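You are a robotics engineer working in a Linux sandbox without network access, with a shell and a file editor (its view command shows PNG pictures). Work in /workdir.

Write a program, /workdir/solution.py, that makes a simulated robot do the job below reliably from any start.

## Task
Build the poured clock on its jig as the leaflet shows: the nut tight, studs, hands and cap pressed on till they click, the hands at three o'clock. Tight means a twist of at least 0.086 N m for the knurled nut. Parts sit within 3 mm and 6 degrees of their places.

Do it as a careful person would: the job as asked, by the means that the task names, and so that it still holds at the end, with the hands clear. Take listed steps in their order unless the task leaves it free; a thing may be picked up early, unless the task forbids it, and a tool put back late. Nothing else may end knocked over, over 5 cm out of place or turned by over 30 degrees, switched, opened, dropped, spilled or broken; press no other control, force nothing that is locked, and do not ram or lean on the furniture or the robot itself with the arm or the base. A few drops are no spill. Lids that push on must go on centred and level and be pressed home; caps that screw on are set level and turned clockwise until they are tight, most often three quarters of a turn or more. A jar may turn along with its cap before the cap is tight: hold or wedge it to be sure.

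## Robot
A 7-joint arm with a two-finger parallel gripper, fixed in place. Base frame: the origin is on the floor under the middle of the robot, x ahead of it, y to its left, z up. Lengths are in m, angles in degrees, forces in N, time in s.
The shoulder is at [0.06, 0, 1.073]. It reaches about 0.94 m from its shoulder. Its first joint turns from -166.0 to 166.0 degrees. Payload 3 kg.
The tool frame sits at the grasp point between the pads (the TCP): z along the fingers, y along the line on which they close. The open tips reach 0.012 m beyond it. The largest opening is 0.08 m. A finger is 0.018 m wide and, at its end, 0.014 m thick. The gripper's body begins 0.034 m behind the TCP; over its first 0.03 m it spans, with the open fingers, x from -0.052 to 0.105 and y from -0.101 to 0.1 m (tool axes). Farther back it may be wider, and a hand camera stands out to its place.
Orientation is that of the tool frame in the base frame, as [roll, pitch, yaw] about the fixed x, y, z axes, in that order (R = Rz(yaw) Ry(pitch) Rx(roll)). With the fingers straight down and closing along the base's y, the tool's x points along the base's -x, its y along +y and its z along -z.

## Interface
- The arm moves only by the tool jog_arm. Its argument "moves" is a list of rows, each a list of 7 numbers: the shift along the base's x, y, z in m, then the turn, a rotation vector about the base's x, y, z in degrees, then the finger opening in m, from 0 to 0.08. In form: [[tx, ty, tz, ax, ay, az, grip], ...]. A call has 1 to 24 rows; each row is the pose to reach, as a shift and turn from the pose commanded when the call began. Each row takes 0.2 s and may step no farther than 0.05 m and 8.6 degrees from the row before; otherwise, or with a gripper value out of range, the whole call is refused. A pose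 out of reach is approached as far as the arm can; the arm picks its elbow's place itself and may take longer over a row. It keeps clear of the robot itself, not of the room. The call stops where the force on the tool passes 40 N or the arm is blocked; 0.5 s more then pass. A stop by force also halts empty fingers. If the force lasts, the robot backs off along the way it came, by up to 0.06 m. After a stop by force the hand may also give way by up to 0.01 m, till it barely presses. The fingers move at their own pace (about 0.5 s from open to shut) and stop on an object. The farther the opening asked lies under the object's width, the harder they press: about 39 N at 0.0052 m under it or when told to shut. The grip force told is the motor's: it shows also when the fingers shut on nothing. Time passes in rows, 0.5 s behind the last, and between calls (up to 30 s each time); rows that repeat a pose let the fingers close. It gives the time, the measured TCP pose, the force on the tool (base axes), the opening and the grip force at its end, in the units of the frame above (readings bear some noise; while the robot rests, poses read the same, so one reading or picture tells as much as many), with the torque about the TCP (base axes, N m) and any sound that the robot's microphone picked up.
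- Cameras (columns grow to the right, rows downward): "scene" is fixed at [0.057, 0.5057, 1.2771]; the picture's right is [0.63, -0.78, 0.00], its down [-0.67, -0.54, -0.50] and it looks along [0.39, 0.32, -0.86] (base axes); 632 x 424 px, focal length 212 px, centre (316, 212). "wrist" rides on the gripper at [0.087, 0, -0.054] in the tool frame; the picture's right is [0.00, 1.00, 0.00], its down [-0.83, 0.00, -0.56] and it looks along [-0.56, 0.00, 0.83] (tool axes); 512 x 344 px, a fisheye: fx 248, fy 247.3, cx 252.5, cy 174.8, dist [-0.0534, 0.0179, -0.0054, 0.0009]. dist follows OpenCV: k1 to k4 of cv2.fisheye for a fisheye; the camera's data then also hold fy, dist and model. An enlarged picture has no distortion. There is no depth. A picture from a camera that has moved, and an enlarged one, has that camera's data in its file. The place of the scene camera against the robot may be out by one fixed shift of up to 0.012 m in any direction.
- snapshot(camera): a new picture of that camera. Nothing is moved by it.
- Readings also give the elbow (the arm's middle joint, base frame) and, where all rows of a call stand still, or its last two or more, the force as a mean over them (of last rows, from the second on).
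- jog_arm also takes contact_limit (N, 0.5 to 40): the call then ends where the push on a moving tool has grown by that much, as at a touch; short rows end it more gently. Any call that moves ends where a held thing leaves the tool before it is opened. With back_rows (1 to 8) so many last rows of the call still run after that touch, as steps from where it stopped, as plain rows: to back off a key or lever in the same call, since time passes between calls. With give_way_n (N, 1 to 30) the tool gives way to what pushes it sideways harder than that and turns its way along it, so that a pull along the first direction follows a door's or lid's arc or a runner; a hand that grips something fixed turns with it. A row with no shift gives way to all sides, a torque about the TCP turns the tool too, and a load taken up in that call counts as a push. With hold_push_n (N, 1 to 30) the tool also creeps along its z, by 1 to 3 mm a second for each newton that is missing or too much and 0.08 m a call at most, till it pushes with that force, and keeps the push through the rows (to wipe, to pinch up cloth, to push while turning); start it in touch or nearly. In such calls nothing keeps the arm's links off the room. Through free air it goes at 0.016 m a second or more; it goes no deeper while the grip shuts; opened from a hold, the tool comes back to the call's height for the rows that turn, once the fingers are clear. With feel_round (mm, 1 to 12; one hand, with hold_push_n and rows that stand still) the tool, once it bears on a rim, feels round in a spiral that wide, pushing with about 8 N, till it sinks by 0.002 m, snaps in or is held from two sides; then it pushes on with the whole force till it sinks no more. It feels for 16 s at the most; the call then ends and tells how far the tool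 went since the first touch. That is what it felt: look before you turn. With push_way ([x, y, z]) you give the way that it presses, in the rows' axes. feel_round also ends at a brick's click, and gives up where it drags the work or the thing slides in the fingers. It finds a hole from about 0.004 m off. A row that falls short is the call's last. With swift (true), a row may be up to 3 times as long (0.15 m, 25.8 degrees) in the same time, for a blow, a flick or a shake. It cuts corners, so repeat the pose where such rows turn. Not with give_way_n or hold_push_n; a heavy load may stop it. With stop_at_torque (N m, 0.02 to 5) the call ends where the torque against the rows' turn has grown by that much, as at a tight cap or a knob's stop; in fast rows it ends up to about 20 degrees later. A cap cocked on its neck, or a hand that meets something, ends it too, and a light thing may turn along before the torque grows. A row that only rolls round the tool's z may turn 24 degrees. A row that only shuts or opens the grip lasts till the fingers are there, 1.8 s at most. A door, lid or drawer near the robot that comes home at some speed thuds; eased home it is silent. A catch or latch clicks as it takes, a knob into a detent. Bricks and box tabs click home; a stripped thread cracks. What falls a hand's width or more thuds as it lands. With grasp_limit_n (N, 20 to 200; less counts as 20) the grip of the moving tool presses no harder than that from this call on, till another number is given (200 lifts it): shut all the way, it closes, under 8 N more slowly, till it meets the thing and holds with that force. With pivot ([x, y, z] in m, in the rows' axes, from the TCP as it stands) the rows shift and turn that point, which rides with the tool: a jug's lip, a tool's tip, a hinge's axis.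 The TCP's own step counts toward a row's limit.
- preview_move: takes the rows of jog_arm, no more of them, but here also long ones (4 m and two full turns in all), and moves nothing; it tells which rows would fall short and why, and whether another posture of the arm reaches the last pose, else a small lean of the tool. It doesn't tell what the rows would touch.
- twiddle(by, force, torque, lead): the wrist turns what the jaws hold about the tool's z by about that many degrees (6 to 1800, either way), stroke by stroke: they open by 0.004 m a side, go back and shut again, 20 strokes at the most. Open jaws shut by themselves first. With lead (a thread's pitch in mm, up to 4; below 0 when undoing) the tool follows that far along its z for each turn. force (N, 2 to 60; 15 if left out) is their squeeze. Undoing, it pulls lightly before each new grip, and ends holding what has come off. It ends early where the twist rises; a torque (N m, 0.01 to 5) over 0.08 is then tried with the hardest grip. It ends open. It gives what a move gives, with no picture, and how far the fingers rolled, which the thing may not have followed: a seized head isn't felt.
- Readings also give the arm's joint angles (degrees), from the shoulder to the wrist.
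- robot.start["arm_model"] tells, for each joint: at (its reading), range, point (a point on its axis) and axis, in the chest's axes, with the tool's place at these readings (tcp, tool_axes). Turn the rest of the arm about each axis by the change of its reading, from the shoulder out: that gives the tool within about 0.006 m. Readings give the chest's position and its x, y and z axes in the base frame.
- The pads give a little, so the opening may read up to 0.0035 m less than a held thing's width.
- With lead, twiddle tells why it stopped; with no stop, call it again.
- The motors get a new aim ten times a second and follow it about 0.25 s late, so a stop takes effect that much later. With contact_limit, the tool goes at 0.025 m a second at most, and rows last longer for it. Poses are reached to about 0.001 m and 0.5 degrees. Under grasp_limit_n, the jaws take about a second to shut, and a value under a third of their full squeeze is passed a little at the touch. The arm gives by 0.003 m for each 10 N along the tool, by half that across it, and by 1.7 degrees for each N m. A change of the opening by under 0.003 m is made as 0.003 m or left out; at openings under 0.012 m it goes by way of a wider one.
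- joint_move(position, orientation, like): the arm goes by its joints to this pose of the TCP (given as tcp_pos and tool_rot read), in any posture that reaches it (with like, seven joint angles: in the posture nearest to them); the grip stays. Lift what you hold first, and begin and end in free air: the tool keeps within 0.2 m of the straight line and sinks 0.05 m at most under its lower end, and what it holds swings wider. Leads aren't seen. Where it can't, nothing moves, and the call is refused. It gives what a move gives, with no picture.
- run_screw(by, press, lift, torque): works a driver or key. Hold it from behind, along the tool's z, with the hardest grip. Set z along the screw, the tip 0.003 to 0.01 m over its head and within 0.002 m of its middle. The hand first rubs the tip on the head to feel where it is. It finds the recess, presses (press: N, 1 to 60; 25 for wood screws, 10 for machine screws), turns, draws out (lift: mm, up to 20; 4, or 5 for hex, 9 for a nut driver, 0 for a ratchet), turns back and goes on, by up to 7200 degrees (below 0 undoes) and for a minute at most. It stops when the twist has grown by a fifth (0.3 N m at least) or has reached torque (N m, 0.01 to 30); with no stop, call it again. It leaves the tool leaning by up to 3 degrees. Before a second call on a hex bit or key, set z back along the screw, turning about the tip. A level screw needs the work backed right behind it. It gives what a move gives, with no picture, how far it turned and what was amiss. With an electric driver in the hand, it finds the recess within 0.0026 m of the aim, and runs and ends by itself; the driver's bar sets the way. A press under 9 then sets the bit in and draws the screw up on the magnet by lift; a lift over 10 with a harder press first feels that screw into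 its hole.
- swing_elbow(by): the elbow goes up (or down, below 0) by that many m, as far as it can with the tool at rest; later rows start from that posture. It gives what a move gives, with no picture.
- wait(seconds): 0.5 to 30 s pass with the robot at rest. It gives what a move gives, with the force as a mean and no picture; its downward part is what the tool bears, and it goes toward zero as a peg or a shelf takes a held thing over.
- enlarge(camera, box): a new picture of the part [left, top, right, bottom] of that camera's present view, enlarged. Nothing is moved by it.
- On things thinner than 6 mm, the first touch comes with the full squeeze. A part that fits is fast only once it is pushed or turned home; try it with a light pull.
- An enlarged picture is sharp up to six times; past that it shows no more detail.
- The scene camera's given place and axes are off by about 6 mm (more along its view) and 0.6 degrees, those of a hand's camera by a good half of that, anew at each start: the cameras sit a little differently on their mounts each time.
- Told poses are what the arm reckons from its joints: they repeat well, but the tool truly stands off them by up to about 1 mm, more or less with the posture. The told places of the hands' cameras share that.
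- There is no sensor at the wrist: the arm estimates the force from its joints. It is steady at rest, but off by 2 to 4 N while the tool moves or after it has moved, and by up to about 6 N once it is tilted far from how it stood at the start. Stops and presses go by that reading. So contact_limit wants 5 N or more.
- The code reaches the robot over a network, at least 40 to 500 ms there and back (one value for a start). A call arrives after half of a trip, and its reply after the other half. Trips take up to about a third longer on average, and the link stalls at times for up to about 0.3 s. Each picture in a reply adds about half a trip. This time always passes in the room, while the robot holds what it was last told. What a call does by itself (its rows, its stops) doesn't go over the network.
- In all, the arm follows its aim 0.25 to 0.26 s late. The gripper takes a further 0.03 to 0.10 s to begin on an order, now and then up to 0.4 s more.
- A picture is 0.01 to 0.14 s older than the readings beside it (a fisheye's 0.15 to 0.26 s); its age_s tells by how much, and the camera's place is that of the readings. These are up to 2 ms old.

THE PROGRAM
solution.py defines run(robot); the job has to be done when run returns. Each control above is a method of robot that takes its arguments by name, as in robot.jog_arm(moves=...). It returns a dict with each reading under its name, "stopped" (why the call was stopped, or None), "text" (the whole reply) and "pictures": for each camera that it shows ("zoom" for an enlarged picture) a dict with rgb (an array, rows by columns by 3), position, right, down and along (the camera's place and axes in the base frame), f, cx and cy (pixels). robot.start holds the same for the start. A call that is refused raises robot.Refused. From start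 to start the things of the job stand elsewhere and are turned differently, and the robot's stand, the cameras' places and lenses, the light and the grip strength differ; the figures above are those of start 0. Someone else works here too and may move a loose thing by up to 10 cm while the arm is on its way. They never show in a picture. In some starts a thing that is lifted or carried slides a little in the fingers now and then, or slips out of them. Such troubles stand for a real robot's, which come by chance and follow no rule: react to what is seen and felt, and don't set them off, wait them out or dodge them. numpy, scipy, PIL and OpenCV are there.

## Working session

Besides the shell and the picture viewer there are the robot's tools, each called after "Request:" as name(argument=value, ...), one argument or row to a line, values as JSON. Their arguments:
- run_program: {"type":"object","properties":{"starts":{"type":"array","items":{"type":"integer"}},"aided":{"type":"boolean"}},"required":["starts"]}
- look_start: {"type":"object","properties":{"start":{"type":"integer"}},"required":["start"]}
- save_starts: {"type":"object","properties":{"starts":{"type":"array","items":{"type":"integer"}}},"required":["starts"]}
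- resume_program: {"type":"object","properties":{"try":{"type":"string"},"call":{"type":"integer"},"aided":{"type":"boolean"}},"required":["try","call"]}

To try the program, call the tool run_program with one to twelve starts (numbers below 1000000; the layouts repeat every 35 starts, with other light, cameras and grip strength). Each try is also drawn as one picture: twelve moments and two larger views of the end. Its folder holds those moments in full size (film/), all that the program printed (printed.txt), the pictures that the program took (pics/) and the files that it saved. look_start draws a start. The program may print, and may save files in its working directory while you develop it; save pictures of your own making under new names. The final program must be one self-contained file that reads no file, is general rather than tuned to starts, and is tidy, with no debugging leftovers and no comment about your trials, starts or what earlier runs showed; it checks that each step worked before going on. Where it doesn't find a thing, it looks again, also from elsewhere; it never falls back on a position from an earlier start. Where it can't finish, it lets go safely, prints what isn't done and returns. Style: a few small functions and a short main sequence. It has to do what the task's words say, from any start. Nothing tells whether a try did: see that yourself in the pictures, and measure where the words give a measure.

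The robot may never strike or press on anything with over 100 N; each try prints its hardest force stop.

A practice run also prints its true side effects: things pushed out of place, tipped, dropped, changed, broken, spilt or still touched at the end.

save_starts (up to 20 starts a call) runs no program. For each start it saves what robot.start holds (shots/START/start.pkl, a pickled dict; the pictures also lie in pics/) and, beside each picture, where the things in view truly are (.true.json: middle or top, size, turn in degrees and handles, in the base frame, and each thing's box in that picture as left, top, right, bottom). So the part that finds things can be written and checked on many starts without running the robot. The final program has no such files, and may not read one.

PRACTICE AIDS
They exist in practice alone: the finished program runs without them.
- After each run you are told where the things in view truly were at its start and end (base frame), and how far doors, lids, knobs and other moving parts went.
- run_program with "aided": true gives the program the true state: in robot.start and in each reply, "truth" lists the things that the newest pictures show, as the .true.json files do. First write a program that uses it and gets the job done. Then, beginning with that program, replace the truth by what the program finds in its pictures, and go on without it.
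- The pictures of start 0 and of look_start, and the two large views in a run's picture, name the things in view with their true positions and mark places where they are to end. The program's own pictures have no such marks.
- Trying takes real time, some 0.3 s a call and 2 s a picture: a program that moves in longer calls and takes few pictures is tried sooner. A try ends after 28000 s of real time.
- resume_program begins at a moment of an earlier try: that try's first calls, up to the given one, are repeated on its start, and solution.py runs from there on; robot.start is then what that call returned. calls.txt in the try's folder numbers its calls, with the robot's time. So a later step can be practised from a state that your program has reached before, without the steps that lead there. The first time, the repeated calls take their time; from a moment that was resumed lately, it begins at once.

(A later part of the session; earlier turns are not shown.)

Request:
run_program(
  starts=[0,5,17,8],
  aided=true,
)

```text
start 0: the program ran to its end; ended at 614 s after 358 calls; force stops 0; side effects: none; picture: runs/028_start0/film.png
truly, at the start (base frame, m): clock movement middle [0.196, 0.361, 0.769], turned 120.0 degrees; heart clock face middle [0.145, 0.674, 0.776], turned -61.0 degrees; rubber washer middle [0.422, 0.179, 0.758], turned 131.0 degrees; brass washer middle [0.461, 0.133, 0.758], turned 131.0 degrees; gold hour stud middle [0.373, 0.443, 0.752], turned -68.0 degrees; gold hour stud middle [0.424, 0.426, 0.748], turned -3.0 degrees; gold hour stud middle [0.381, 0.284, 0.755], turned 138.0 degrees; gold hour stud middle [0.406, 0.261, 0.755], turned 138.0 degrees; white hour stud middle [0.411, 0.461, 0.748], turned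 143.0 degrees; white hour stud middle [0.379, 0.33, 0.755], turned 138.0 degrees; white hour stud middle [0.403, 0.308, 0.755], turned 138.0 degrees; white hour stud middle [0.428, 0.286, 0.755], turned 138.0 degrees; white hour stud middle [0.516, 0.438, 0.748], turned -48.0 degrees; white hour stud middle [0.505, 0.496, 0.748], turned -2.0 degrees; white hour stud middle [0.557, 0.446, 0.748], turned 76.0 degrees; white hour stud middle [0.45, 0.311, 0.755], turned 138.0 degrees
truly, at the end (base frame, m): clock movement middle [0.314, 0.527, 0.787], turned -45.0 degrees; heart clock face middle [0.145, 0.674, 0.776], turned -61.0 degrees; rubber washer middle [0.431, 0.186, 0.757], turned 153.0 degrees; brass washer middle [0.461, 0.133, 0.758], turned 131.0 degrees; gold hour stud middle [0.357, 0.306, 0.755], turned -173.0 degrees; gold hour stud middle [0.355, 0.352, 0.755], turned -18.0 degrees; gold hour stud middle [0.382, 0.282, 0.755], turned 138.0 degrees; gold hour stud middle [0.406, 0.261, 0.755], turned 138.0 degrees; white hour stud middle [0.332, 0.327, 0.755], turned 65.0 degrees; white hour stud middle [0.379, 0.33, 0.755], turned 138.0 degrees; white hour stud middle [0.404, 0.308, 0.755], turned 138.0 degrees; white hour stud middle [0.428, 0.286, 0.755], turned 138.0 degrees; white hour stud middle [0.516, 0.438, 0.748], turned -48.0 degrees; white hour stud middle [0.505, 0.496, 0.748], turned -2.0 degrees; white hour stud middle [0.557, 0.446, 0.748], turned 76.0 degrees; white hour stud middle [0.45, 0.31, 0.755], turned 138.0 degrees
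.3  0.5 -3.5] 0.3 | true [ 0.8  0.8 -3.5] yaw -3.0 tilt 0 z [0.74, 0.756]
[115 252]   fit free_rack_hole hole [45, 46] [0.3541 0.3509 0.7543] yaw -0.0 tilt 0.0 q 1.00 moved [-0.2 -0.3  0.3] 0.0 
[115 252]   grip at [0.148 0.016 0.751] yaw 0 lean 0 shift 0 w 0.015 clear [38. 24. 21. 46. 57.] over -222
[117 256]   fit take gold stud [42, 43, 47] [0.4232 0.4253 0.7516] yaw -0.4 tilt 0.4 q 0.99 moved [0.  0.  0.1] 0.3 | true [ 0.8  0.7 -3.6] yaw -3.0 tilt 0 z [0.74, 0.756]
[117 256]   fit take gold stud [47] [0.4232 0.4253 0.7517] yaw -0.4 tilt 0.4 q 1.00 moved [-0.   0.   0.1] 0.0 | true [ 0.8  0.7 -3.7] yaw -3.0 tilt 0 z [0.74, 0.756]
[122 266]   fit look_at_held gold stud [48] [0.3542 0.3507 0.781 ] yaw -14.8 tilt 0.5 q 0.68 moved [ 0.2 -0.3  0.3] 0.4 | true [ 0.8  0.3 -4. ] yaw -18.0 tilt 4 z [0.768, 0.786]
[122 266]   held [ 0.3748 -0.3699 11.0093] w 0.0133 aim-pose [ 0.0643 -0.102  -0.1359] [25, 21, 21, 143, -24, 18, 38]
[124 270]   lowered: tool-goal [-0.0273 -0.1237  0.0882] F [-0.7, 0.4, 0.0]
[130 280] == put_washer rubber washer
[136 289]   fit examine rubber washer [52, 53] [0.4216 0.178  0.7586] yaw -0.1 tilt 0.7 q 1.00 moved [ 0.3 -0.3 -0.4] 0.7 | true [ 0.4  1.  -0.6] yaw 131.0 tilt 0 z [0.757, 0.76]
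[136 289]   grip at [ 0.322 -0.16   0.759] yaw -30 lean 0 shift 0 w 0.028 clear [203. 189. 133. 202. 145.] over -375
[138 293]   fit take rubber washer [52, 53, 54] [0.4216 0.178  0.7586] yaw 0.2 tilt 0.5 q 1.00 moved [-0.  0.  0.] 0.4 | true [ 0.4  1.  -0.6] yaw 131.0 tilt 0 z [0.757, 0.76]
[138 293]   fit take rubber washer [54] [0.4217 0.1781 0.7586] yaw 0.2 tilt 0.5 q 1.00 moved [ 0.1  0.1 -0.1] 0.1 | true [ 0.3  0.9 -0.6] yaw 131.0 tilt 0 z [0.757, 0.76]
[142 302]    # jog_arm [0.3922, 0.2655, 0.8503] F [0.4, -0.9, 0.6] w 0.025 stopped in row 3: the held thing left the tool; the commanded pose is  
put_washer: it slipped out of the fingers
[146 311] == put_washer rubber washer
put_washer: no rubber washer was found
[215 410] == put_washer rubber washer
put_washer: no rubber washer was found
[288 514] == put_washer rubber washer
put_washer: no rubber washer was found
Stopped at the rubber washer: put_washer failed again and again. Not done: the rubber washer, the face, seating the face, the brass washer, the nut, the stud at 12, the stud at 3, the stud at 6, the stud at 9, the stud at 1, the stud at 2, the stud at 4, the stud at 5, the stud at 7, the stud at 8, the stud at 10, the stud at 11, the hour hand, the minute hand, the cap
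[358 614] end

start 5: the program ran to its end; ended at 1523 s after 513 calls; force stops 0; side effects: none; picture: runs/028_start5/film.png
truly, at the start (base frame, m): clock movement middle [0.192, 0.476, 0.769], turned 17.0 degrees; heart clock face middle [0.063, 0.765, 0.776], turned -48.0 degrees; rubber washer middle [0.42, 0.262, 0.758], turned 126.0 degrees; brass washer middle [0.455, 0.214, 0.758], turned 126.0 degrees; gold hour stud middle [0.379, 0.471, 0.755], turned 131.0 degrees; gold hour stud middle [0.401, 0.447, 0.755], turned 131.0 degrees; gold hour stud middle [0.423, 0.422, 0.755], turned 131.0 degrees; gold hour stud middle [0.444, 0.397, 0.755], turned 131.0 degrees; white hour stud middle [0.405, 0.665, 0.748], turned -121.0 degrees; white hour stud middle [0.483, 0.536, 0.748], turned 45.0 degrees; white hour stud middle [0.522, 0.518, 0.748], turned -63.0 degrees; white hour stud middle [0.545, 0.491, 0.748], turned 66.0 degrees; white hour stud middle [0.474, 0.615, 0.748], turned -6.0 degrees; white hour stud middle [0.453, 0.637, 0.748], turned -139.0 degrees; white hour stud middle [0.523, 0.572, 0.748], turned 167.0 degrees; knurled nut middle [0.46, 0.292, 0.761], turned 126.0 degrees
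truly, at the end (base frame, m): clock movement middle [0.314, 0.597, 0.787], turned -45.0 degrees; heart clock face middle [0.303, 0.586, 0.781], turned -45.0 degrees; gold hour stud middle [0.264, 0.548, 0.786], turned 129.0 degrees; gold hour stud middle [0.349, 0.548, 0.786], turned 84.0 degrees; gold hour stud middle [0.35, 0.632, 0.786], turned 83.0 degrees; gold hour stud middle [0.265, 0.633, 0.786], turned 162.0 degrees; white hour stud middle [0.249, 0.575, 0.786], turned -91.0 degrees; white hour stud middle [0.249, 0.606, 0.786], turned 75.0 degrees; white hour stud middle [0.365, 0.574, 0.786], turned -53.0 degrees; white hour stud middle [0.322, 0.532, 0.786], turned 81.0 degrees; white hour stud middle [0.323, 0.648, 0.786], turned 82.0 degrees; white hour stud middle [0.291, 0.532, 0.786], turned 99.0 degrees; white hour stud middle [0.292, 0.648, 0.786], turned -158.0 degrees; white hour stud middle [0.365, 0.605, 0.786], turned -135.0 degrees; knurled nut middle [0.307, 0.59, 0.79], turned 124.0 degrees; stud rack middle [0.437, 0.456, 0.747], turned -49.0 degrees
] F [-2.5, -5.0, 13.6] w 0.0104  {'heard': 'snap'}
[476 1378]   pressed True [ 0.382  -0.1526  0.4355]
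[477 1379] == set_stud 11
[484 1390]   fit examine white stud [134, 135] [0.558  0.2822 0.7628] yaw -0.1 tilt 0.1 q 0.57 moved [-0.8 -0.6 -0.2] 0.2 
[484 1390]   fit examine hour hand [134, 135] [0.5591 0.2834 0.759 ] yaw 35.7 tilt 0.5 q 0.85 moved [-0.8 -0.5  0. ] 0.6 
[484 1390]   fit examine minute hand [134, 135] [0.5591 0.2834 0.7592] yaw 35.9 tilt 0.4 q 0.95 moved [-0.9 -0.5  0.2] 0.4 
[488 1423]   fit examine hour hand [136, 137] [0.4978 0.3257 0.7588] yaw -54.8 tilt 0.6 q 0.90 moved [ 0.4 -0.7 -0.2] 1.0 
[488 1423]   fit examine minute hand [136, 137] [0.4981 0.3327 0.7459] yaw -53.6 tilt 0.1 q 0.56 moved [ 0.2 -0.3 -1.1] 0.4 
[494 1460]   fit examine white stud [139, 140] [0.4741 0.6151 0.7519] yaw 0.0 tilt 0.1 q 1.00 moved [ 0.2  0.4 -3.1] 0.1 | true [-0.1 -0.1 -3.9] yaw -6.0 tilt 0 z [0.74, 0.756]
[494 1460]   grip at [0.1   0.135 0.752] yaw 0 lean 0 shift 0 w 0.012 clear [25. 22. 21. 17. 45.] over -43
[496 1489]   fit take white stud [139, 140, 141] [0.4741 0.6149 0.7523] yaw 0.1 tilt 0.4 q 1.00 moved [ 0.  -0.2  0.5] 0.4 | true [-0.1  0.1 -4.3] yaw -6.0 tilt 0 z [0.74, 0.756]
[496 1489]   fit take white stud [141] [0.4741 0.6147 0.7525] yaw 0.1 tilt 0.4 q 1.00 moved [-0.1 -0.1  0.1] 0.0 | true [-0.1  0.3 -4.5] yaw -6.0 tilt 0 z [0.74, 0.756]
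[501 1500]   fit look_at_held white stud [142] [0.3245 0.6481 0.8122] yaw 90.1 tilt 0.1 q 0.81 moved [0.3 0.1 0.1] 0.1 | true [-1.5 -0.1 -4.2] yaw 82.0 tilt 4 z [0.799, 0.816]
[501 1500]   held [ 0.9645 -0.3121 13.8919] w 0.0104 aim-pose [-0.115  -0.0528 -0.5379] [48, 48, 25, 90, -24, 48, -54]
[503 1505]    # jog_arm [0.3232, 0.6489, 0.8059] F [-0.6, -0.4, 1.2] w 0.0104 stopped in row 7: touch; the commanded pose now lies on the row's line 
[503 1505]   lowered: tool-goal [0.0744 0.5591 2.5044] F [-0.6, -0.4, 1.2]
[504 1507]    # jog_arm [0.3231, 0.6488, 0.8054] F [-1.5, 0.2, 8.4] w 0.0104  
[505 1508]    # jog_arm [0.3232, 0.6486, 0.8044] F [-1.7, -2.3, 12.5] w 0.0104  {'heard': 'snap'}
[506 1509]   pressed True [-0.1256 -0.1409  1.1044]
[507 1511] == set_hand hour hand 3
[507 1511] == measure_face
[512 1520]   fit ring_pose face [143, 144] [0.3082 0.5914 0.7939] yaw -45.3 tilt 0.2 q 0.29 moved [ 0.7  0.7 -0.1] 0.4 | true [ -5.2  -5.4 -12.9] yaw -45.0 tilt 0 z [0.777, 0.785]
Stopped at the hour hand: the face does not show where it should. Not done: the hour hand, the minute hand, the cap
[513 1523] end

start 17: the program ran to its end; ended at 790 s after 321 calls; force stops 0; side effects: none; picture: runs/028_start17/film.png
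truly, at the start (base frame, m): clock movement middle [0.168, 0.56, 0.769], turned -135.0 degrees; heart clock face middle [0.078, 0.813, 0.776], turned -58.0 degrees; rubber washer middle [0.373, 0.331, 0.758], turned 130.0 degrees; brass washer middle [0.412, 0.286, 0.758], turned 130.0 degrees; gold hour stud middle [0.297, 0.571, 0.748], turned 83.0 degrees; gold hour stud middle [0.356, 0.612, 0.747], turned 45.0 degrees; gold hour stud middle [0.325, 0.465, 0.748], turned -166.0 degrees; gold hour stud middle [0.439, 0.511, 0.755], turned 135.0 degrees; white hour stud middle [0.375, 0.758, 0.748], turned -110.0 degrees; white hour stud middle [0.416, 0.581, 0.755], turned 135.0 degrees; white hour stud middle [0.439, 0.558, 0.755], turned 135.0 degrees; white hour stud middle [0.46, 0.705, 0.748], turned 41.0 degrees; white hour stud middle [0.403, 0.675, 0.748], turned 130.0 degrees; white hour stud middle [0.463, 0.581, 0.755], turned 135.0 degrees; white hour stud middle [0.483, 0.661, 0.748], turned 34.0 degrees; knurled nut middle [0.411, 0.364, 0.761], turned 130.0 degrees
truly, at the end (base frame, m): clock movement middle [0.28, 0.703, 0.787], turned -45.0 degrees; heart clock face middle [0.269, 0.692, 0.781], turned -47.0 degrees; gold hour stud middle [0.37, 0.582, 0.755], turned 8.0 degrees; gold hour stud middle [0.394, 0.605, 0.755], turned 126.0 degrees; gold hour stud middle [0.317, 0.737, 0.787], turned 101.0 degrees; white hour stud middle [0.393, 0.558, 0.755], turned 85.0 degrees; white hour stud middle [0.417, 0.581, 0.755], turned 135.0 degrees; white hour stud middle [0.44, 0.558, 0.755], turned 135.0 degrees; white hour stud middle [0.529, 0.594, 0.748], turned -125.0 degrees; white hour stud middle [0.46, 0.705, 0.748], turned 41.0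 degrees; white hour stud middle [0.417, 0.535, 0.755], turned 55.0 degrees; white hour stud middle [0.463, 0.581, 0.755], turned 135.0 degrees; white hour stud middle [0.483, 0.661, 0.748], turned 34.0 degrees; knurled nut middle [0.273, 0.696, 0.79], turned 126.0 degrees; clock leaflet middle [0.474, 0.878, 0.873], turned -43.0 degrees; stud rack middle [0.428, 0.57, 0.747], turned -45.0 degrees
 rose to the torque asked for {'fingers rolled': 22.0, 'strokes': 2}
[287 734]   fit screw_nut nut [85, 86] [0.2721 0.6965 0.7912] yaw -0.0 tilt 0.1 q 0.79 moved [-0.5 -0.3  0.9] 0.1 | true [-0.1  0.5 -1.2] yaw 125.0 tilt 0 z [0.786, 0.794]
[287 734] == measure_face
[291 738]   fit ring_pose face [87, 88] [0.273  0.6962 0.785 ] yaw -47.6 tilt 0.1 q 1.00 moved [ 0.3  0.3 -0. ] 0.2 | true [-4.  -4.2 -4. ] yaw -48.0 tilt 0 z [0.777, 0.785]
[291 738] == set_stud 12
[297 748]   fit examine gold stud [90, 91] [0.4394 0.5113 0.7579] yaw 0.3 tilt 0.2 q 1.00 moved [-0.1 -0.4 -1.1] 0.4 | true [-0.4 -0.3 -2.9] yaw 135.0 tilt 0 z [0.747, 0.763]
[297 748]   grip at [ 0.249 -0.014  0.758] yaw 45 lean 0 shift 0 w 0.015 clear [ 8. 15. 42. 49. 83.] over -148
[299 758]   fit take gold stud [90, 91, 92] [0.4391 0.5113 0.7587] yaw 1.0 tilt 0.3 q 0.97 moved [-0.3 -0.1  0.8] 0.7 | true [-0.1 -0.3 -3.7] yaw 135.0 tilt 0 z [0.747, 0.763]
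[299 758]   fit take gold stud [92] [0.439  0.5112 0.7587] yaw 1.1 tilt 0.3 q 1.00 moved [-0.1 -0.1  0. ] 0.1 | true [ 0.  -0.2 -3.7] yaw 135.0 tilt 0 z [0.747, 0.763]
[304 767]   fit look_at_held gold stud [93] [0.3173 0.7366 0.8117] yaw -29.9 tilt 0.2 q 0.75 moved [-0.3 -0.1  0.3] 0.2 | true [ 0.7  0.4 -3.7] yaw 104.0 tilt 0 z [0.8, 0.816]
[304 767]   held [ 0.0676  0.1472 10.1141] w 0.0136 aim-pose [-0.1552 -0.1365  0.0957] [62, 63, 15, 57, -16, 62, 16]
[306 771]   lowered: tool-goal [-0.1868  0.0762  1.5862] F [-1.0, -0.6, 4.9]
[307 772]    # jog_arm [0.3174, 0.7369, 0.801] F [-1.6, -2.5, 9.5] w 0.0136  
[308 773]    # jog_arm [0.3175, 0.7375, 0.8002] F [-3.1, -2.7, 13.1] w 0.0136  
[309 774]    # jog_arm [0.3174, 0.7376, 0.7976] F [-1.1, -1.2, 13.2] w 0.0136  
[310 775]   pressed False [-0.0868 -0.1238 -1.9138]
[315 782]    # jog_arm [0.3179, 0.7363, 0.8079] F [-0.3, -0.2, 2.2] w 0.0 stopped in row 9: touch; the commanded pose now lies on the row's line 
[315 782]   touch 1.9
[316 784]    # jog_arm [0.318, 0.7366, 0.8077] F [-1.8, -3.5, 9.3] w 0.0  
[317 785]    # jog_arm [0.3179, 0.7368, 0.8076] F [-1.0, -3.5, 13.6] w 0.0  
[318 786]    # jog_arm [0.3179, 0.7368, 0.8076] F [-2.0, -6.2, 18.5] w 0.0  
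[319 787]   pressed False [-0.3  0.2  1.9]
Stopped at the stud at 12: the gold stud does not click. Not done: the stud at 12, the stud at 3, the stud at 6, the stud at 9, the stud at 1, the stud at 2, the stud at 4, the stud at 5, the stud at 7, the stud at 8, the stud at 10, the stud at 11, the hour hand, the minute hand, the cap
[321 790] end

start 8: the program ran to its end; ended at 366 s after 167 calls; force stops 0; side effects: none; picture: runs/028_start8/film.png
truly, at the start (base frame, m): clock movement middle [0.473, -0.116, 0.769], turned -158.0 degrees; heart clock face middle [0.725, -0.002, 0.776], turned -110.0 degrees; rubber washer middle [0.225, -0.34, 0.758], turned 48.0 degrees; gold hour stud middle [0.54, -0.322, 0.747], turned 45.0 degrees; gold hour stud middle [0.419, -0.338, 0.755], turned 47.0 degrees; gold hour stud middle [0.396, -0.362, 0.755], turned 47.0 degrees; gold hour stud middle [0.373, -0.386, 0.755], turned 47.0 degrees; white hour stud middle [0.531, -0.428, 0.748], turned -119.0 degrees; white hour stud middle [0.622, -0.373, 0.748], turned 93.0 degrees; white hour stud middle [0.42, -0.384, 0.755], turned 47.0 degrees; white hour stud middle [0.546, -0.489, 0.748], turned 93.0 degrees; white hour stud middle [0.489, -0.359, 0.755], turned 47.0 degrees; white hour stud middle [0.467, -0.383, 0.755], turned 47.0 degrees; white hour stud middle [0.454, -0.459, 0.748], turned -127.0 degrees; white hour stud middle [0.46, -0.513, 0.748], turned 37.0 degrees; knurled nut middle [0.263, -0.374, 0.761], turned 48.0 degrees
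truly, at the end (base frame, m): clock movement middle [0.597, -0.244, 0.787], turned -135.0 degrees; heart clock face middle [0.725, -0.002, 0.776], turned -110.0 degrees; rubber washer middle [0.225, -0.34, 0.758], turned 48.0 degrees; gold hour stud middle [0.54, -0.322, 0.747], turned 45.0 degrees; gold hour stud middle [0.396, -0.362, 0.755], turned 46.0 degrees; gold hour stud middle [0.374, -0.386, 0.755], turned 46.0 degrees; white hour stud middle [0.442, -0.315, 0.755], turned 162.0 degrees; white hour stud middle [0.42, -0.385, 0.755], turned 46.0 degrees; white hour stud middle [0.546, -0.489, 0.748], turned 93.0 degrees; white hour stud middle [0.49, -0.36, 0.755], turned 46.0 degrees; white hour stud middle [0.467, -0.384, 0.755], turned 46.0 degrees; white hour stud middle [0.454, -0.459, 0.748], turned -127.0 degrees; white hour stud middle [0.46, -0.513, 0.748], turned 37.0 degrees; stud rack middle [0.432, -0.373, 0.747], turned -134.0 degrees; clock leaflet middle [0.746, -0.476, 0.873], turned -137.0 degrees; parts board middle [0.268, -0.419, 0.75], turned -132.0 degrees
[ 0.5404 -0.3214  0.7467] yaw 136.2 tilt 0.5 q 0.99 moved [-0.2  0.5 -0.3] 3.9 | true [-0.4 -0.6  0.3] yaw 45.0 tilt 90 z [0.739, 0.756]
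[138 313] == stand_up 
[144 324]   fit free_rack_hole hole [55, 56] [ 0.4659 -0.3367  0.7536] yaw -0.0 tilt 0.0 q 1.00 moved [-0.  -0.6 -0.4] 0.0 
[144 324]   grip at [0.095 0.024 0.747] yaw -89 lean 16 shift 5 w 0.016 clear [ 8.  6. 19.  8. 66.] over -207
[146 328]   fit take gold stud(lying) [52, 53, 57] [ 0.5402 -0.3213  0.747 ] yaw 134.8 tilt 1.9 q 0.88 moved [-0.1  0.   0.3] 2.0 | true [-0.2 -0.7 -0. ] yaw 45.0 tilt 90 z [0.739, 0.756]
[146 328]   fit take gold stud(lying) [57] [ 0.5403 -0.3213  0.7471] yaw 134.6 tilt 2.1 q 0.77 moved [0.  0.  0.1] 0.2 | true [-0.3 -0.7 -0.1] yaw 45.0 tilt 90 z [0.739, 0.756]
[147 332]    # jog_arm [0.5354, -0.3262, 0.7594] F [-0.9, 0.2, 2.0] w 0.0242 stopped in row 12: touch; the commanded pose now lies on the row's lin 
clear_studs: the fingers met something
[149 335] == clear_studs
[155 343]   fit examine gold stud(lying) [59, 60] [ 0.5401 -0.3212  0.7471] yaw 136.5 tilt 0.5 q 0.98 moved [-0.4  0.5  0.1] 3.6 | true [-0.1 -0.8 -0.1] yaw 45.0 tilt 90 z [0.739, 0.756]
[155 343]   fit examine cap(lying) [59, 60] [ 0.5421 -0.323   0.7517] yaw 137.6 tilt 0.1 q 0.57 moved [-0.3  0.5  0.7] 2.4 
[155 343] == stand_up 
[161 353]   fit free_rack_hole hole [62, 63] [ 0.4429 -0.3605  0.754 ] yaw -0.0 tilt 0.0 q 1.00 moved [-0.  -0.4  0. ] 0.0 
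[161 353]   grip at [0.095 0.024 0.747] yaw -89 lean 16 shift 5 w 0.016 clear [ 8.  7. 19.  8. 66.] over -207
[163 357]   fit take gold stud(lying) [59, 60, 64] [ 0.5401 -0.3211  0.7469] yaw 135.2 tilt 1.4 q 0.83 moved [ 0.1  0.  -0.2] 1.6 | true [-0.1 -0.9  0.1] yaw 45.0 tilt 90 z [0.739, 0.756]
[163 357]   fit take gold stud(lying) [64] [ 0.5401 -0.321   0.747 ] yaw 134.9 tilt 1.6 q 0.77 moved [-0.   0.1  0.1] 0.3 | true [-0.1 -1.   0. ] yaw 45.0 tilt 90 z [0.739, 0.756]
[164 361]    # jog_arm [0.5344, -0.3271, 0.7589] F [0.0, -0.6, 1.9] w 0.0242 stopped in row 12: touch; the commanded pose now lies on the row's lin 
clear_studs: the fingers met something
Stopped at clearing the jig: clear_studs failed again and again. Not done: clearing the jig, the rubber washer, the face, seating the face, the brass washer, the nut, the stud at 12, the stud at 3, the stud at 6, the stud at 9, the stud at 1, the stud at 2, the stud at 4, the stud at 5, the stud at 7, the stud at 8, the stud at 10, the stud at 11, the hour hand, the minute hand, the cap
[167 365] end
```

```bash
cd /workdir && cat src/a_base.py src/b_see.py
```

```text
"""Builds the poured clock on its jig, step by step as the leaflet shows.

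Lengths are in m, angles in degrees and forces in N. The jig's frame has its origin under the
middle of the nest, x toward three o'clock and y toward twelve.
"""
from itertools import product
from types import SimpleNamespace as Record

import cv2
import numpy as np
from scipy import ndimage
from scipy.optimize import least_squares
from scipy.spatial.transform import Rotation

UP = np.array([0.0, 0.0, 1.0])
SHOULDER = np.array([0.06, 0.0, 1.073])
REACH = 0.705
TIPS = 0.012
TABLE = 0.740
TRAVEL = 0.850


class Trouble(Exception):
    """A step that did not work out."""


# ---------------------------------------------------------------- geometry

def unit(degrees):
    a = np.radians(degrees)
    return np.stack([np.cos(a), np.sin(a), 0 * a], -1)


def bearing(v):
    return np.degrees(np.arctan2(v[1], v[0]))


def wrap(degrees, period=360):
    return (degrees + period / 2) % period - period / 2


def flat(v):
    return np.linalg.norm(np.asarray(v)[..., :2], axis=-1)


def at_height(point, z):
    return np.array([point[0], point[1], z])


def turned(*rotvec):
    return cv2.Rodrigues(np.radians(rotvec))[0]


def rotvec(axes):
    return Rotation.from_matrix(axes).as_rotvec(degrees=True)


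def grid(xs, ys, z, step):
    """Points all over a level rectangle, as rows and columns."""
    x, y = np.meshgrid(*[np.linspace(a, b, round((b - a) / step) + 1) for a, b in (xs, ys)])
    return np.stack([x, y, np.full_like(x, z)], -1)


class Pose:
    """A place and three axes; pose @ x takes points or poses out of its frame, pose + v shifts it."""

    def __init__(self, pos=(0, 0, 0), axes=np.eye(3)):
        self.pos, self.axes = np.array(pos, float), axes
        self.yaw = bearing(axes[:, 0])

    def __matmul__(self, other):
        if isinstance(other, Pose):
            return Pose(self @ other.pos, self.axes @ other.axes)
        return self.pos + np.asarray(other) @ self.axes.T

    def __add__(self, shift):
        return Pose(self.pos + shift, self.axes)

    def inverse(self):
        return Pose(-self.pos @ self.axes, self.axes.T)

    def nudged(self, change):
        """Shifted along and turned about its own axes."""
        return self @ Pose(change[:3], turned(*change[3:]))

    def apart(self, other):
        """The distance and the angle to another pose."""
        return np.linalg.norm(self.pos - other.pos), np.linalg.norm(rotvec(self.axes.T @ other.axes))

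    def tilt(self):
        return np.degrees(np.arccos(min(self.axes[2, 2], 1)))


def level(pos, yaw=0.0):
    return Pose(pos, turned(0, 0, yaw))


def tool_axes(yaw, pitch=0.0, roll=0.0):
    """Fingers down with the camera looking along yaw; pitch raises the camera's side."""
    return turned(0, 0, yaw) @ turned(0, 180 + pitch, 0) @ turned(roll, 0, 0)


# ---------------------------------------------------------------- the arm

def attitude(tool):
    """The tool's lean about x and y, and its yaw."""
    axis = np.cross(tool.axes[:, 2], UP)
    lean = axis / (flat(axis) + 1e-12) * np.degrees(np.arctan2(flat(axis), -tool.axes[2, 2]))
    return np.array([lean[0], lean[1], bearing(turned(*-lean) @ tool.axes[:, 1]) - 90])


def wrist_turn(tool):
    """How far the last joint stands from the middle of its range."""
    return wrap(attitude(tool)[2] - bearing(tool.pos - SHOULDER) - 45)


def overreach(tool):
    flange = tool @ [0, 0, -0.207] - SHOULDER
    outward = flange - tool.axes[:, 2] * (flange @ tool.axes[:, 2])
    return np.linalg.norm(flange - 0.088 * outward / np.linalg.norm(outward)) - REACH


def within_reach(tool, point):
    """The pose, leant toward the shoulder about a point as far as the arm's length calls for."""
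    turn = turned(*2 * unit(bearing(point - SHOULDER) - 90))
    for _ in range(20):
        if overreach(tool) > 0:
            tool = Pose(point + turn @ (tool.pos - point), turn @ tool.axes)
    return tool


def clearances(tool, opening, points):
    """How far the points stay from the fingers, their roots, the body, the camera and the wrist."""
    half = opening / 2
    lows = np.array([[-0.009], [-0.012], [-0.024], [-0.054], [-0.06]])
    highs = np.array([[0.009, half + 0.014, TIPS], [0.012, half + 0.028, -0.008], [0.024, 0.102, -0.035],
                      [0.112, 0.025, -0.042], [0.06, 0.09, -0.1]])
    x, y, z = (tool.inverse() @ points).T
    gaps = [lows - x, x - highs[:, :1], np.abs(y) - highs[:, 1:2], z - highs[:, 2:]]
    return np.max(gaps, axis=0).min(axis=1, initial=1.0)


def path(start, goal, step, unwind=False):
    """Poses on the straight way; with unwind the tool turns the way that the last joint has room for."""
    first, way = attitude(start), goal.pos - start.pos
    turn = wrap(attitude(goal) - first)
    if unwind:
        swing = wrist_turn(goal) - wrist_turn(start)
        turn[2] = swing + wrap(turn[2] - swing)
    count = int(max(np.linalg.norm(way) / step, np.linalg.norm(turn) / 7.5)) + 1
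    states = np.linspace([*start.pos, *first], [*goal.pos, *first + turn], count + 1)[1:]
    return [Pose(state[:3], turned(*state[3:5], 0) @ tool_axes(state[5])) for state in states]


def raised(pose, z):
    return pose + max(z - pose.pos[2], 0) * UP


class Arm:
    """Moves the tool. aim is its commanded pose, pose its measured one; things are clouds of points to avoid."""

    def __init__(self, robot):
        self.robot, self.heard, self.things = robot, '', {}
        self.read(robot.start)
        self.aim, self.grip, self.rests = self.pose, min(self.opening, 0.08), 0

    def read(self, reply):
        self.reply, self.opening = reply, reply['opening']
        self.pose = Pose(reply['tcp_pos'], Rotation.from_euler('xyz', reply['tool_rot'], degrees=True).as_matrix())
        self.heard += str(reply.get('heard', ''))

    def obstacles(self):
        return np.concatenate([np.zeros((0, 3)), *self.things.values()])

    def is_clear(self, tool):
        return clearances(tool, 0.08, self.obstacles()).min() > 0.01

    def follow(self, steps, **options):
        """Runs through (pose, opening) steps; tells whether the last one was reached."""
        for first in range(0, len(steps), 24):
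            some = steps[first:first + 24]
            rows = [[*pose.pos - self.aim.pos, *rotvec(pose.axes @ self.aim.axes.T), grip] for pose, grip in some]
            self.read(self.robot.jog_arm(moves=np.array(rows).tolist(), **options))
            self.aim, self.grip = some[-1]
            if self.reply['stopped'] or 'out of reach' in self.reply['text'] or 'hold_push_n' in options:
                self.aim, self.rests = self.pose, 0
                if 'left the tool' in str(self.reply['stopped']):
                    raise Trouble('it slipped out of the fingers')
                return False
        return True

    def move(self, goal, step=0.02, rest=0, **options):
        return self.follow([(pose, self.grip) for pose in path(self.aim, goal, step) + [goal] * rest], **options)

        self.follow([(self.aim, opening)] * 3)

    def sink(self, goal, limit=7):
        """Goes down to a pose, slowly at the end, and stops at a touch; gives how far over the pose it is then."""
        near = goal + np.clip(self.aim.pos[2] - goal.pos[2], 0, 0.008) * UP
        poses = path(self.aim, near, 0.005) + path(near, goal, 0.0015)
        self.follow([(pose, self.grip) for pose in poses], contact_limit=limit)
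        return self.pose.pos[2] - goal.pos[2]

    def settle(self):
        """Draws the aim toward the pose that is measured in free air, since the two part at each touch."""
        self.rests += 1
        gap = self.aim.inverse() @ self.pose
        self.aim = self.aim.nudged(np.r_[gap.pos, rotvec(gap.axes)] / min(self.rests, 6))

    def rise(self, z=TRAVEL):
        if self.pose.pos[2] < z - 0.005 and self.move(raised(self.aim, z), rest=1):
            self.settle()

    def unwind(self):
        """Rolls the hand to the middle of the last joint's range."""
        roll = np.mean(self.robot.start['arm_model']['range'][6]) - self.reply['joint angles'][6]
        self.follow([(self.aim @ level((0, 0, 0), angle), self.grip) for angle in np.linspace(0, roll, int(abs(roll) / 8) + 2)])

    def travel(self, goal, grip=None):
        """Goes to a pose by way of a height that clears the things on the table."""
        for z in np.arange(TRAVEL, 1.0, 0.015):
            if all(map(self.is_clear, path(raised(self.aim, z), raised(goal, z), 0.045, True))):
                break
        self.rise(z)
        poses = path(self.aim, raised(goal, z), 0.045, True) + path(raised(goal, z), goal, 0.02) + [goal]
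        if not self.follow([(pose, self.grip if grip is None else grip) for pose in poses]):
            raise Trouble('the arm did not get where it was sent')
        self.settle()


# ---------------------------------------------------------------- pictures

def lens(picture, v):
    """Pixels of points that are given in the camera's axes."""
    if picture.get('model') == 'fisheye':
        side = flat(v) + 1e-12
        angle = np.minimum(np.arctan2(side, v[..., 2]), 1.5)
        scale = angle * np.polyval([*picture['dist'][::-1], 1], angle ** 2) / side
    else:
        scale = 1 / np.maximum(v[..., 2], 1e-4)
    focal, middle = [picture['f'], picture.get('fy', picture['f'])], np.array([picture['cx'], picture['cy']])
    return v[..., :2] * scale[..., None] * focal + middle - 0.5


def camera_pose(picture):
    axes = np.array([picture['right'], picture['down'], picture['along']]).T
    return Pose(picture['position'], Rotation.from_matrix(axes).as_matrix())


class View:
    """A picture as tones: redness and blueness against the table's colour, and brightness."""

    def __init__(self, picture, camera, table=None):
        self.picture, self.camera = picture, camera
        red, green, blue = np.log(cv2.GaussianBlur(picture['rgb'].astype(np.float32), (0, 0), 0.6) + 8).transpose(2, 0, 1)
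        self.image = np.dstack([red - green, blue - green, green])
        greenish = (red - green < -0.1) & (green > 4)
        self.table = np.median(self.image[greenish], axis=0) * [1, 1, 0] if table is None else table
        self.image -= self.table

    def pixels(self, points):
        return lens(self.picture, self.camera.inverse() @ points)

    def sample(self, uv):
        return cv2.remap(self.image, uv.astype(np.float32), None, cv2.INTER_LINEAR, borderValue=(0, 0, 4.8)).transpose(2, 0, 1)

    def tones(self, points):
        return self.sample(self.pixels(points))


def ramp(value, zero, one):
    return np.clip((value - zero) / (one - zero), 0, 1)


# For each colour: how well tones suit it, and a measure that drops across a thing's outline.
GOLD = Record(share=lambda r, b, y: ramp(b, -0.3, -0.5) * ramp(y, 3.6, 3.9),
              shade=lambda r, b, y: 0.5 * r - np.maximum(b, -0.6))
WHITE = Record(share=lambda r, b, y: ramp(b - r, -0.32, -0.22) * ramp(r, 0.06, 0.13) * ramp(y, 4.3, 4.6),
               shade=lambda r, b, y: 2 * np.minimum(r, b - r + 0.35) + 0.5 * y)
CREAM = Record(share=lambda r, b, y: ramp(y + b, 4.6, 4.9) * ramp(r, 0.03, 0.1), shade=lambda r, b, y: y + b)
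BLACK = Record(share=lambda r, b, y: ramp(y, 4.6, 4.3) * ramp(r, 0.03, 0.1), shade=lambda r, b, y: -y)
SOOT = Record(share=lambda r, b, y: ramp(y, 4.7, 4.2) * ramp(b - r, -0.35, -0.25) * ramp(r, 0.03, 0.1), shade=BLACK.shade)
DARK = Record(share=lambda r, b, y: ramp(y, 4.8, 3.5), shade=BLACK.shade)
BRIGHT = Record(shade=lambda r, b, y: y)
UNLIKE_OUTSIDE = Record(shade=lambda r, b, y: np.abs(y - y[:, -2:-1]) + 2 * np.abs(r - r[:, -2:-1]))
WOOD = Record(share=lambda r, b, y: ramp(b - r, -0.22, -0.32) * ramp(y, 4.2, 4.5))
NOT_TABLE = Record(share=lambda r, b, y: ramp(np.hypot(r, b), 0.07, 0.14))
WOOD_ON_TABLE = Record(share=lambda *tones: WOOD.share(*tones) + NOT_TABLE.share(*tones) / 2)


class Eye:
    """The camera on the hand."""

    def __init__(self, arm):
        self.arm, self.table = arm, None
        self.optics = arm.robot.start['pictures']['wrist']
        self.told = self.mount = arm.pose.inverse() @ camera_pose(self.optics)

    def enlarge(self, box):
        picture = self.arm.robot.enlarge(camera='wrist', box=[int(b) for b in box])['pictures']['zoom']
        tool = Pose(self.arm.pose.pos, camera_pose(picture).axes @ self.told.axes.T)
        view = View(picture, tool @ self.mount, self.table)
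        self.table, view.tool = view.table, tool
        return view

    def zoom(self, point, radius):
        """An enlarged picture of the surroundings of a point."""
        ring = point + radius * unit(np.arange(0, 360, 30.0))
        uv = lens(self.optics, (self.arm.pose @ self.mount).inverse() @ ring)
        size = np.array(self.optics['rgb'].shape[1::-1])
        middle, half = np.clip((uv.min(0) + uv.max(0)) / 2, 20, size - 20), max(np.ptp(uv, axis=0).max() / 2, 20)
        return self.enlarge(np.clip([middle - half, middle + half], 0, size).ravel())


# ---------------------------------------------------------------- finding shapes

def around(point, radius, step):
    return point + grid((-radius, radius), (-radius, radius), 0, step)


def footprint(kind, axes, step):
    """A kernel that gives 1 where the kind's colour fills its outline from above, and not the margin."""
    margin = round(kind.margin / step)
    half = int(kind.size / step) + margin + 2
    inside = np.zeros((2 * half + 1, 2 * half + 1), np.uint8)
    for value, solids in ((1, kind.solids), (0, kind.holes)):
        for solid in solids:
            corners = ((solid @ axes.T)[:, :2] / step + half) * 16
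            cv2.fillConvexPoly(inside, cv2.convexHull(corners.astype(np.int32)), value, shift=4)
    rim = cv2.dilate(inside, cv2.getStructuringElement(cv2.MORPH_ELLIPSE, (2 * margin + 1,) * 2)) - inside
    return (inside / inside.sum() - rim / rim.sum()).astype(np.float32)


def matches(views, kind, point, radius, step, postures, heights=(0,)):
    """(score, pose) of the places round a point that look like the kind, best first."""
    kernels = [footprint(kind, axes, step) for axes in postures]
    planes = [around(point + z * UP, radius + len(kernels[0]) // 2 * step, step) for z in heights]
    seen = [np.mean([kind.colour.share(*view.tones(plane)) for view in views], axis=0) for plane in planes]
    scores = np.array([[cv2.filter2D(share, -1, kernel) for kernel in kernels] for share in seen])
    best = scores.max(axis=(0, 1)) * (np.abs(planes[0] - point)[..., :2].max(-1) <= radius)
    peaks = (best == ndimage.maximum_filter(best, len(kernels[0]) // 3)) & (best > 0.25)
    found = []
    for row, column in zip(*np.nonzero(peaks)):
        height, posture = divmod(scores[..., row, column].argmax(), len(postures))
        found.append((best[row, column], Pose(planes[height][row, column], postures[posture])))
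    return sorted(found, key=lambda match: -match[0])


def outline(view, solids):
    """Marks along the solids' joint outline in a picture: their weights on all corners, and their normals."""
    pixels = [view.pixels(solid).astype(np.float32) for solid in solids]
    hulls = [cv2.convexHull(uv, returnPoints=False)[:, 0] for uv in pixels]
    firsts = np.cumsum([0] + [len(solid) for solid in solids])
    size = np.array(view.image.shape[1::-1])
    weights, normals = [], []
    for k, (corners, a) in enumerate(zip(pixels, hulls)):
        b = np.roll(a, -1)
        sides = corners[b] - corners[a]
        ends = np.cumsum(flat(sides))
        spots = np.linspace(0, ends[-1], int(np.clip(ends[-1] / 4, 24, 300)), endpoint=False)
        side = np.searchsorted(ends, spots, side='right')
        share = 1 - (ends[side] - spots) / flat(sides)[side]
        uv = corners[a[side]] + share[:, None] * sides[side]
        free = np.all((uv > 3) & (uv < size - 4), axis=1)
        for other in set(range(len(solids))) - {k}:
            hull = pixels[other][hulls[other]]
            free &= [cv2.pointPolygonTest(hull, (x, y), True) < -2 for x, y in uv.tolist()]
        mix = np.zeros((len(spots), firsts[-1]))
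        mix[np.arange(len(spots)), firsts[k] + a[side]] = 1 - share
        mix[np.arange(len(spots)), firsts[k] + b[side]] = share
        weights.append(mix[free])
        normals.append((sides[side] / flat(sides)[side, None] @ [[0, -1], [1, 0]])[free])
    return np.concatenate(weights), np.concatenate(normals)


def trace(view, kind, pose, reach):
    """The edges that a picture shows within reach of the outline of a kind in this pose."""
    mix, normals = outline(view, [pose @ solid for solid in kind.solids])
    if not len(mix):
        return None
    marks = mix @ np.concatenate(kind.solids)
    scale = (view.camera.inverse() @ pose @ marks)[:, 2] / view.picture['f']
    across = np.linspace(-1, 1, 41)
    steps = across * np.maximum(reach / scale, 3)[:, None]
    uv = view.pixels(pose @ marks)
    lines = uv[:, None] + steps[..., None] * normals[:, None]
    strips = [view.sample(lines + shift * normals[:, None, ::-1] * [1, -1]) for shift in (-1.5, 0, 1.5)]
    drop = -ndimage.gaussian_filter1d(kind.colour.shade(*np.mean(strips, axis=0)), 1.5, axis=1, order=1) * (1 - across ** 2 / 2)
    near = np.abs(np.arange(41) - drop.argmax(1)[:, None]) < 5
    peak = np.maximum(drop - drop.max(1, keepdims=True) / 2, 0) * near + 1e-12
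    found = uv + normals * ((peak * steps).sum(1) / peak.sum(1))[:, None]
    return Record(view=view, marks=marks, found=found, pull=normals * scale[:, None], contrast=ramp((drop * near).sum(1), 0, 0.15))


def fit(views, kind, guess, spread, reaches=(0.003, 0.001, 0.0006)):
    """The pose whose outline suits the pictures, and the share of that outline which they show.

    spread tells how far the pose may stray from the guess along and about its own axes."""
    def gaps(trial):
        pose = guess.nudged(trial * spread)
        return np.concatenate([((t.view.pixels(pose @ t.marks) - t.found) * t.pull).sum(1) for t in traces])

    values = np.zeros(6)
    for reach in reaches:
        traces = list(filter(None, [trace(view, kind, guess.nudged(values * spread), reach) for view in views]))
        if not traces:
            return guess, 0.0
        contrast, gap, change = np.concatenate([t.contrast for t in traces]), gaps(values), np.zeros(6)
        slopes = np.array([(gaps(values + d) - gap) * 100 for d in np.eye(6) / 100]).T
        for leeway in reach * np.array([1, 0.5, 0.3, 0.2, 0.15, 0.15]):
            trust = (contrast / (1 + ((gap + slopes @ change) / leeway) ** 2) ** 2)[:, None] * slopes / 0.0005 ** 2
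            change = -np.linalg.solve(trust.T @ slopes + np.eye(6), trust.T @ gap + values)
        values = values + change
    pixel = np.concatenate([flat(t.pull) for t in traces])
    return guess.nudged(values * spread), np.mean(contrast * (np.abs(gaps(values)) < 0.00025 + pixel))
```

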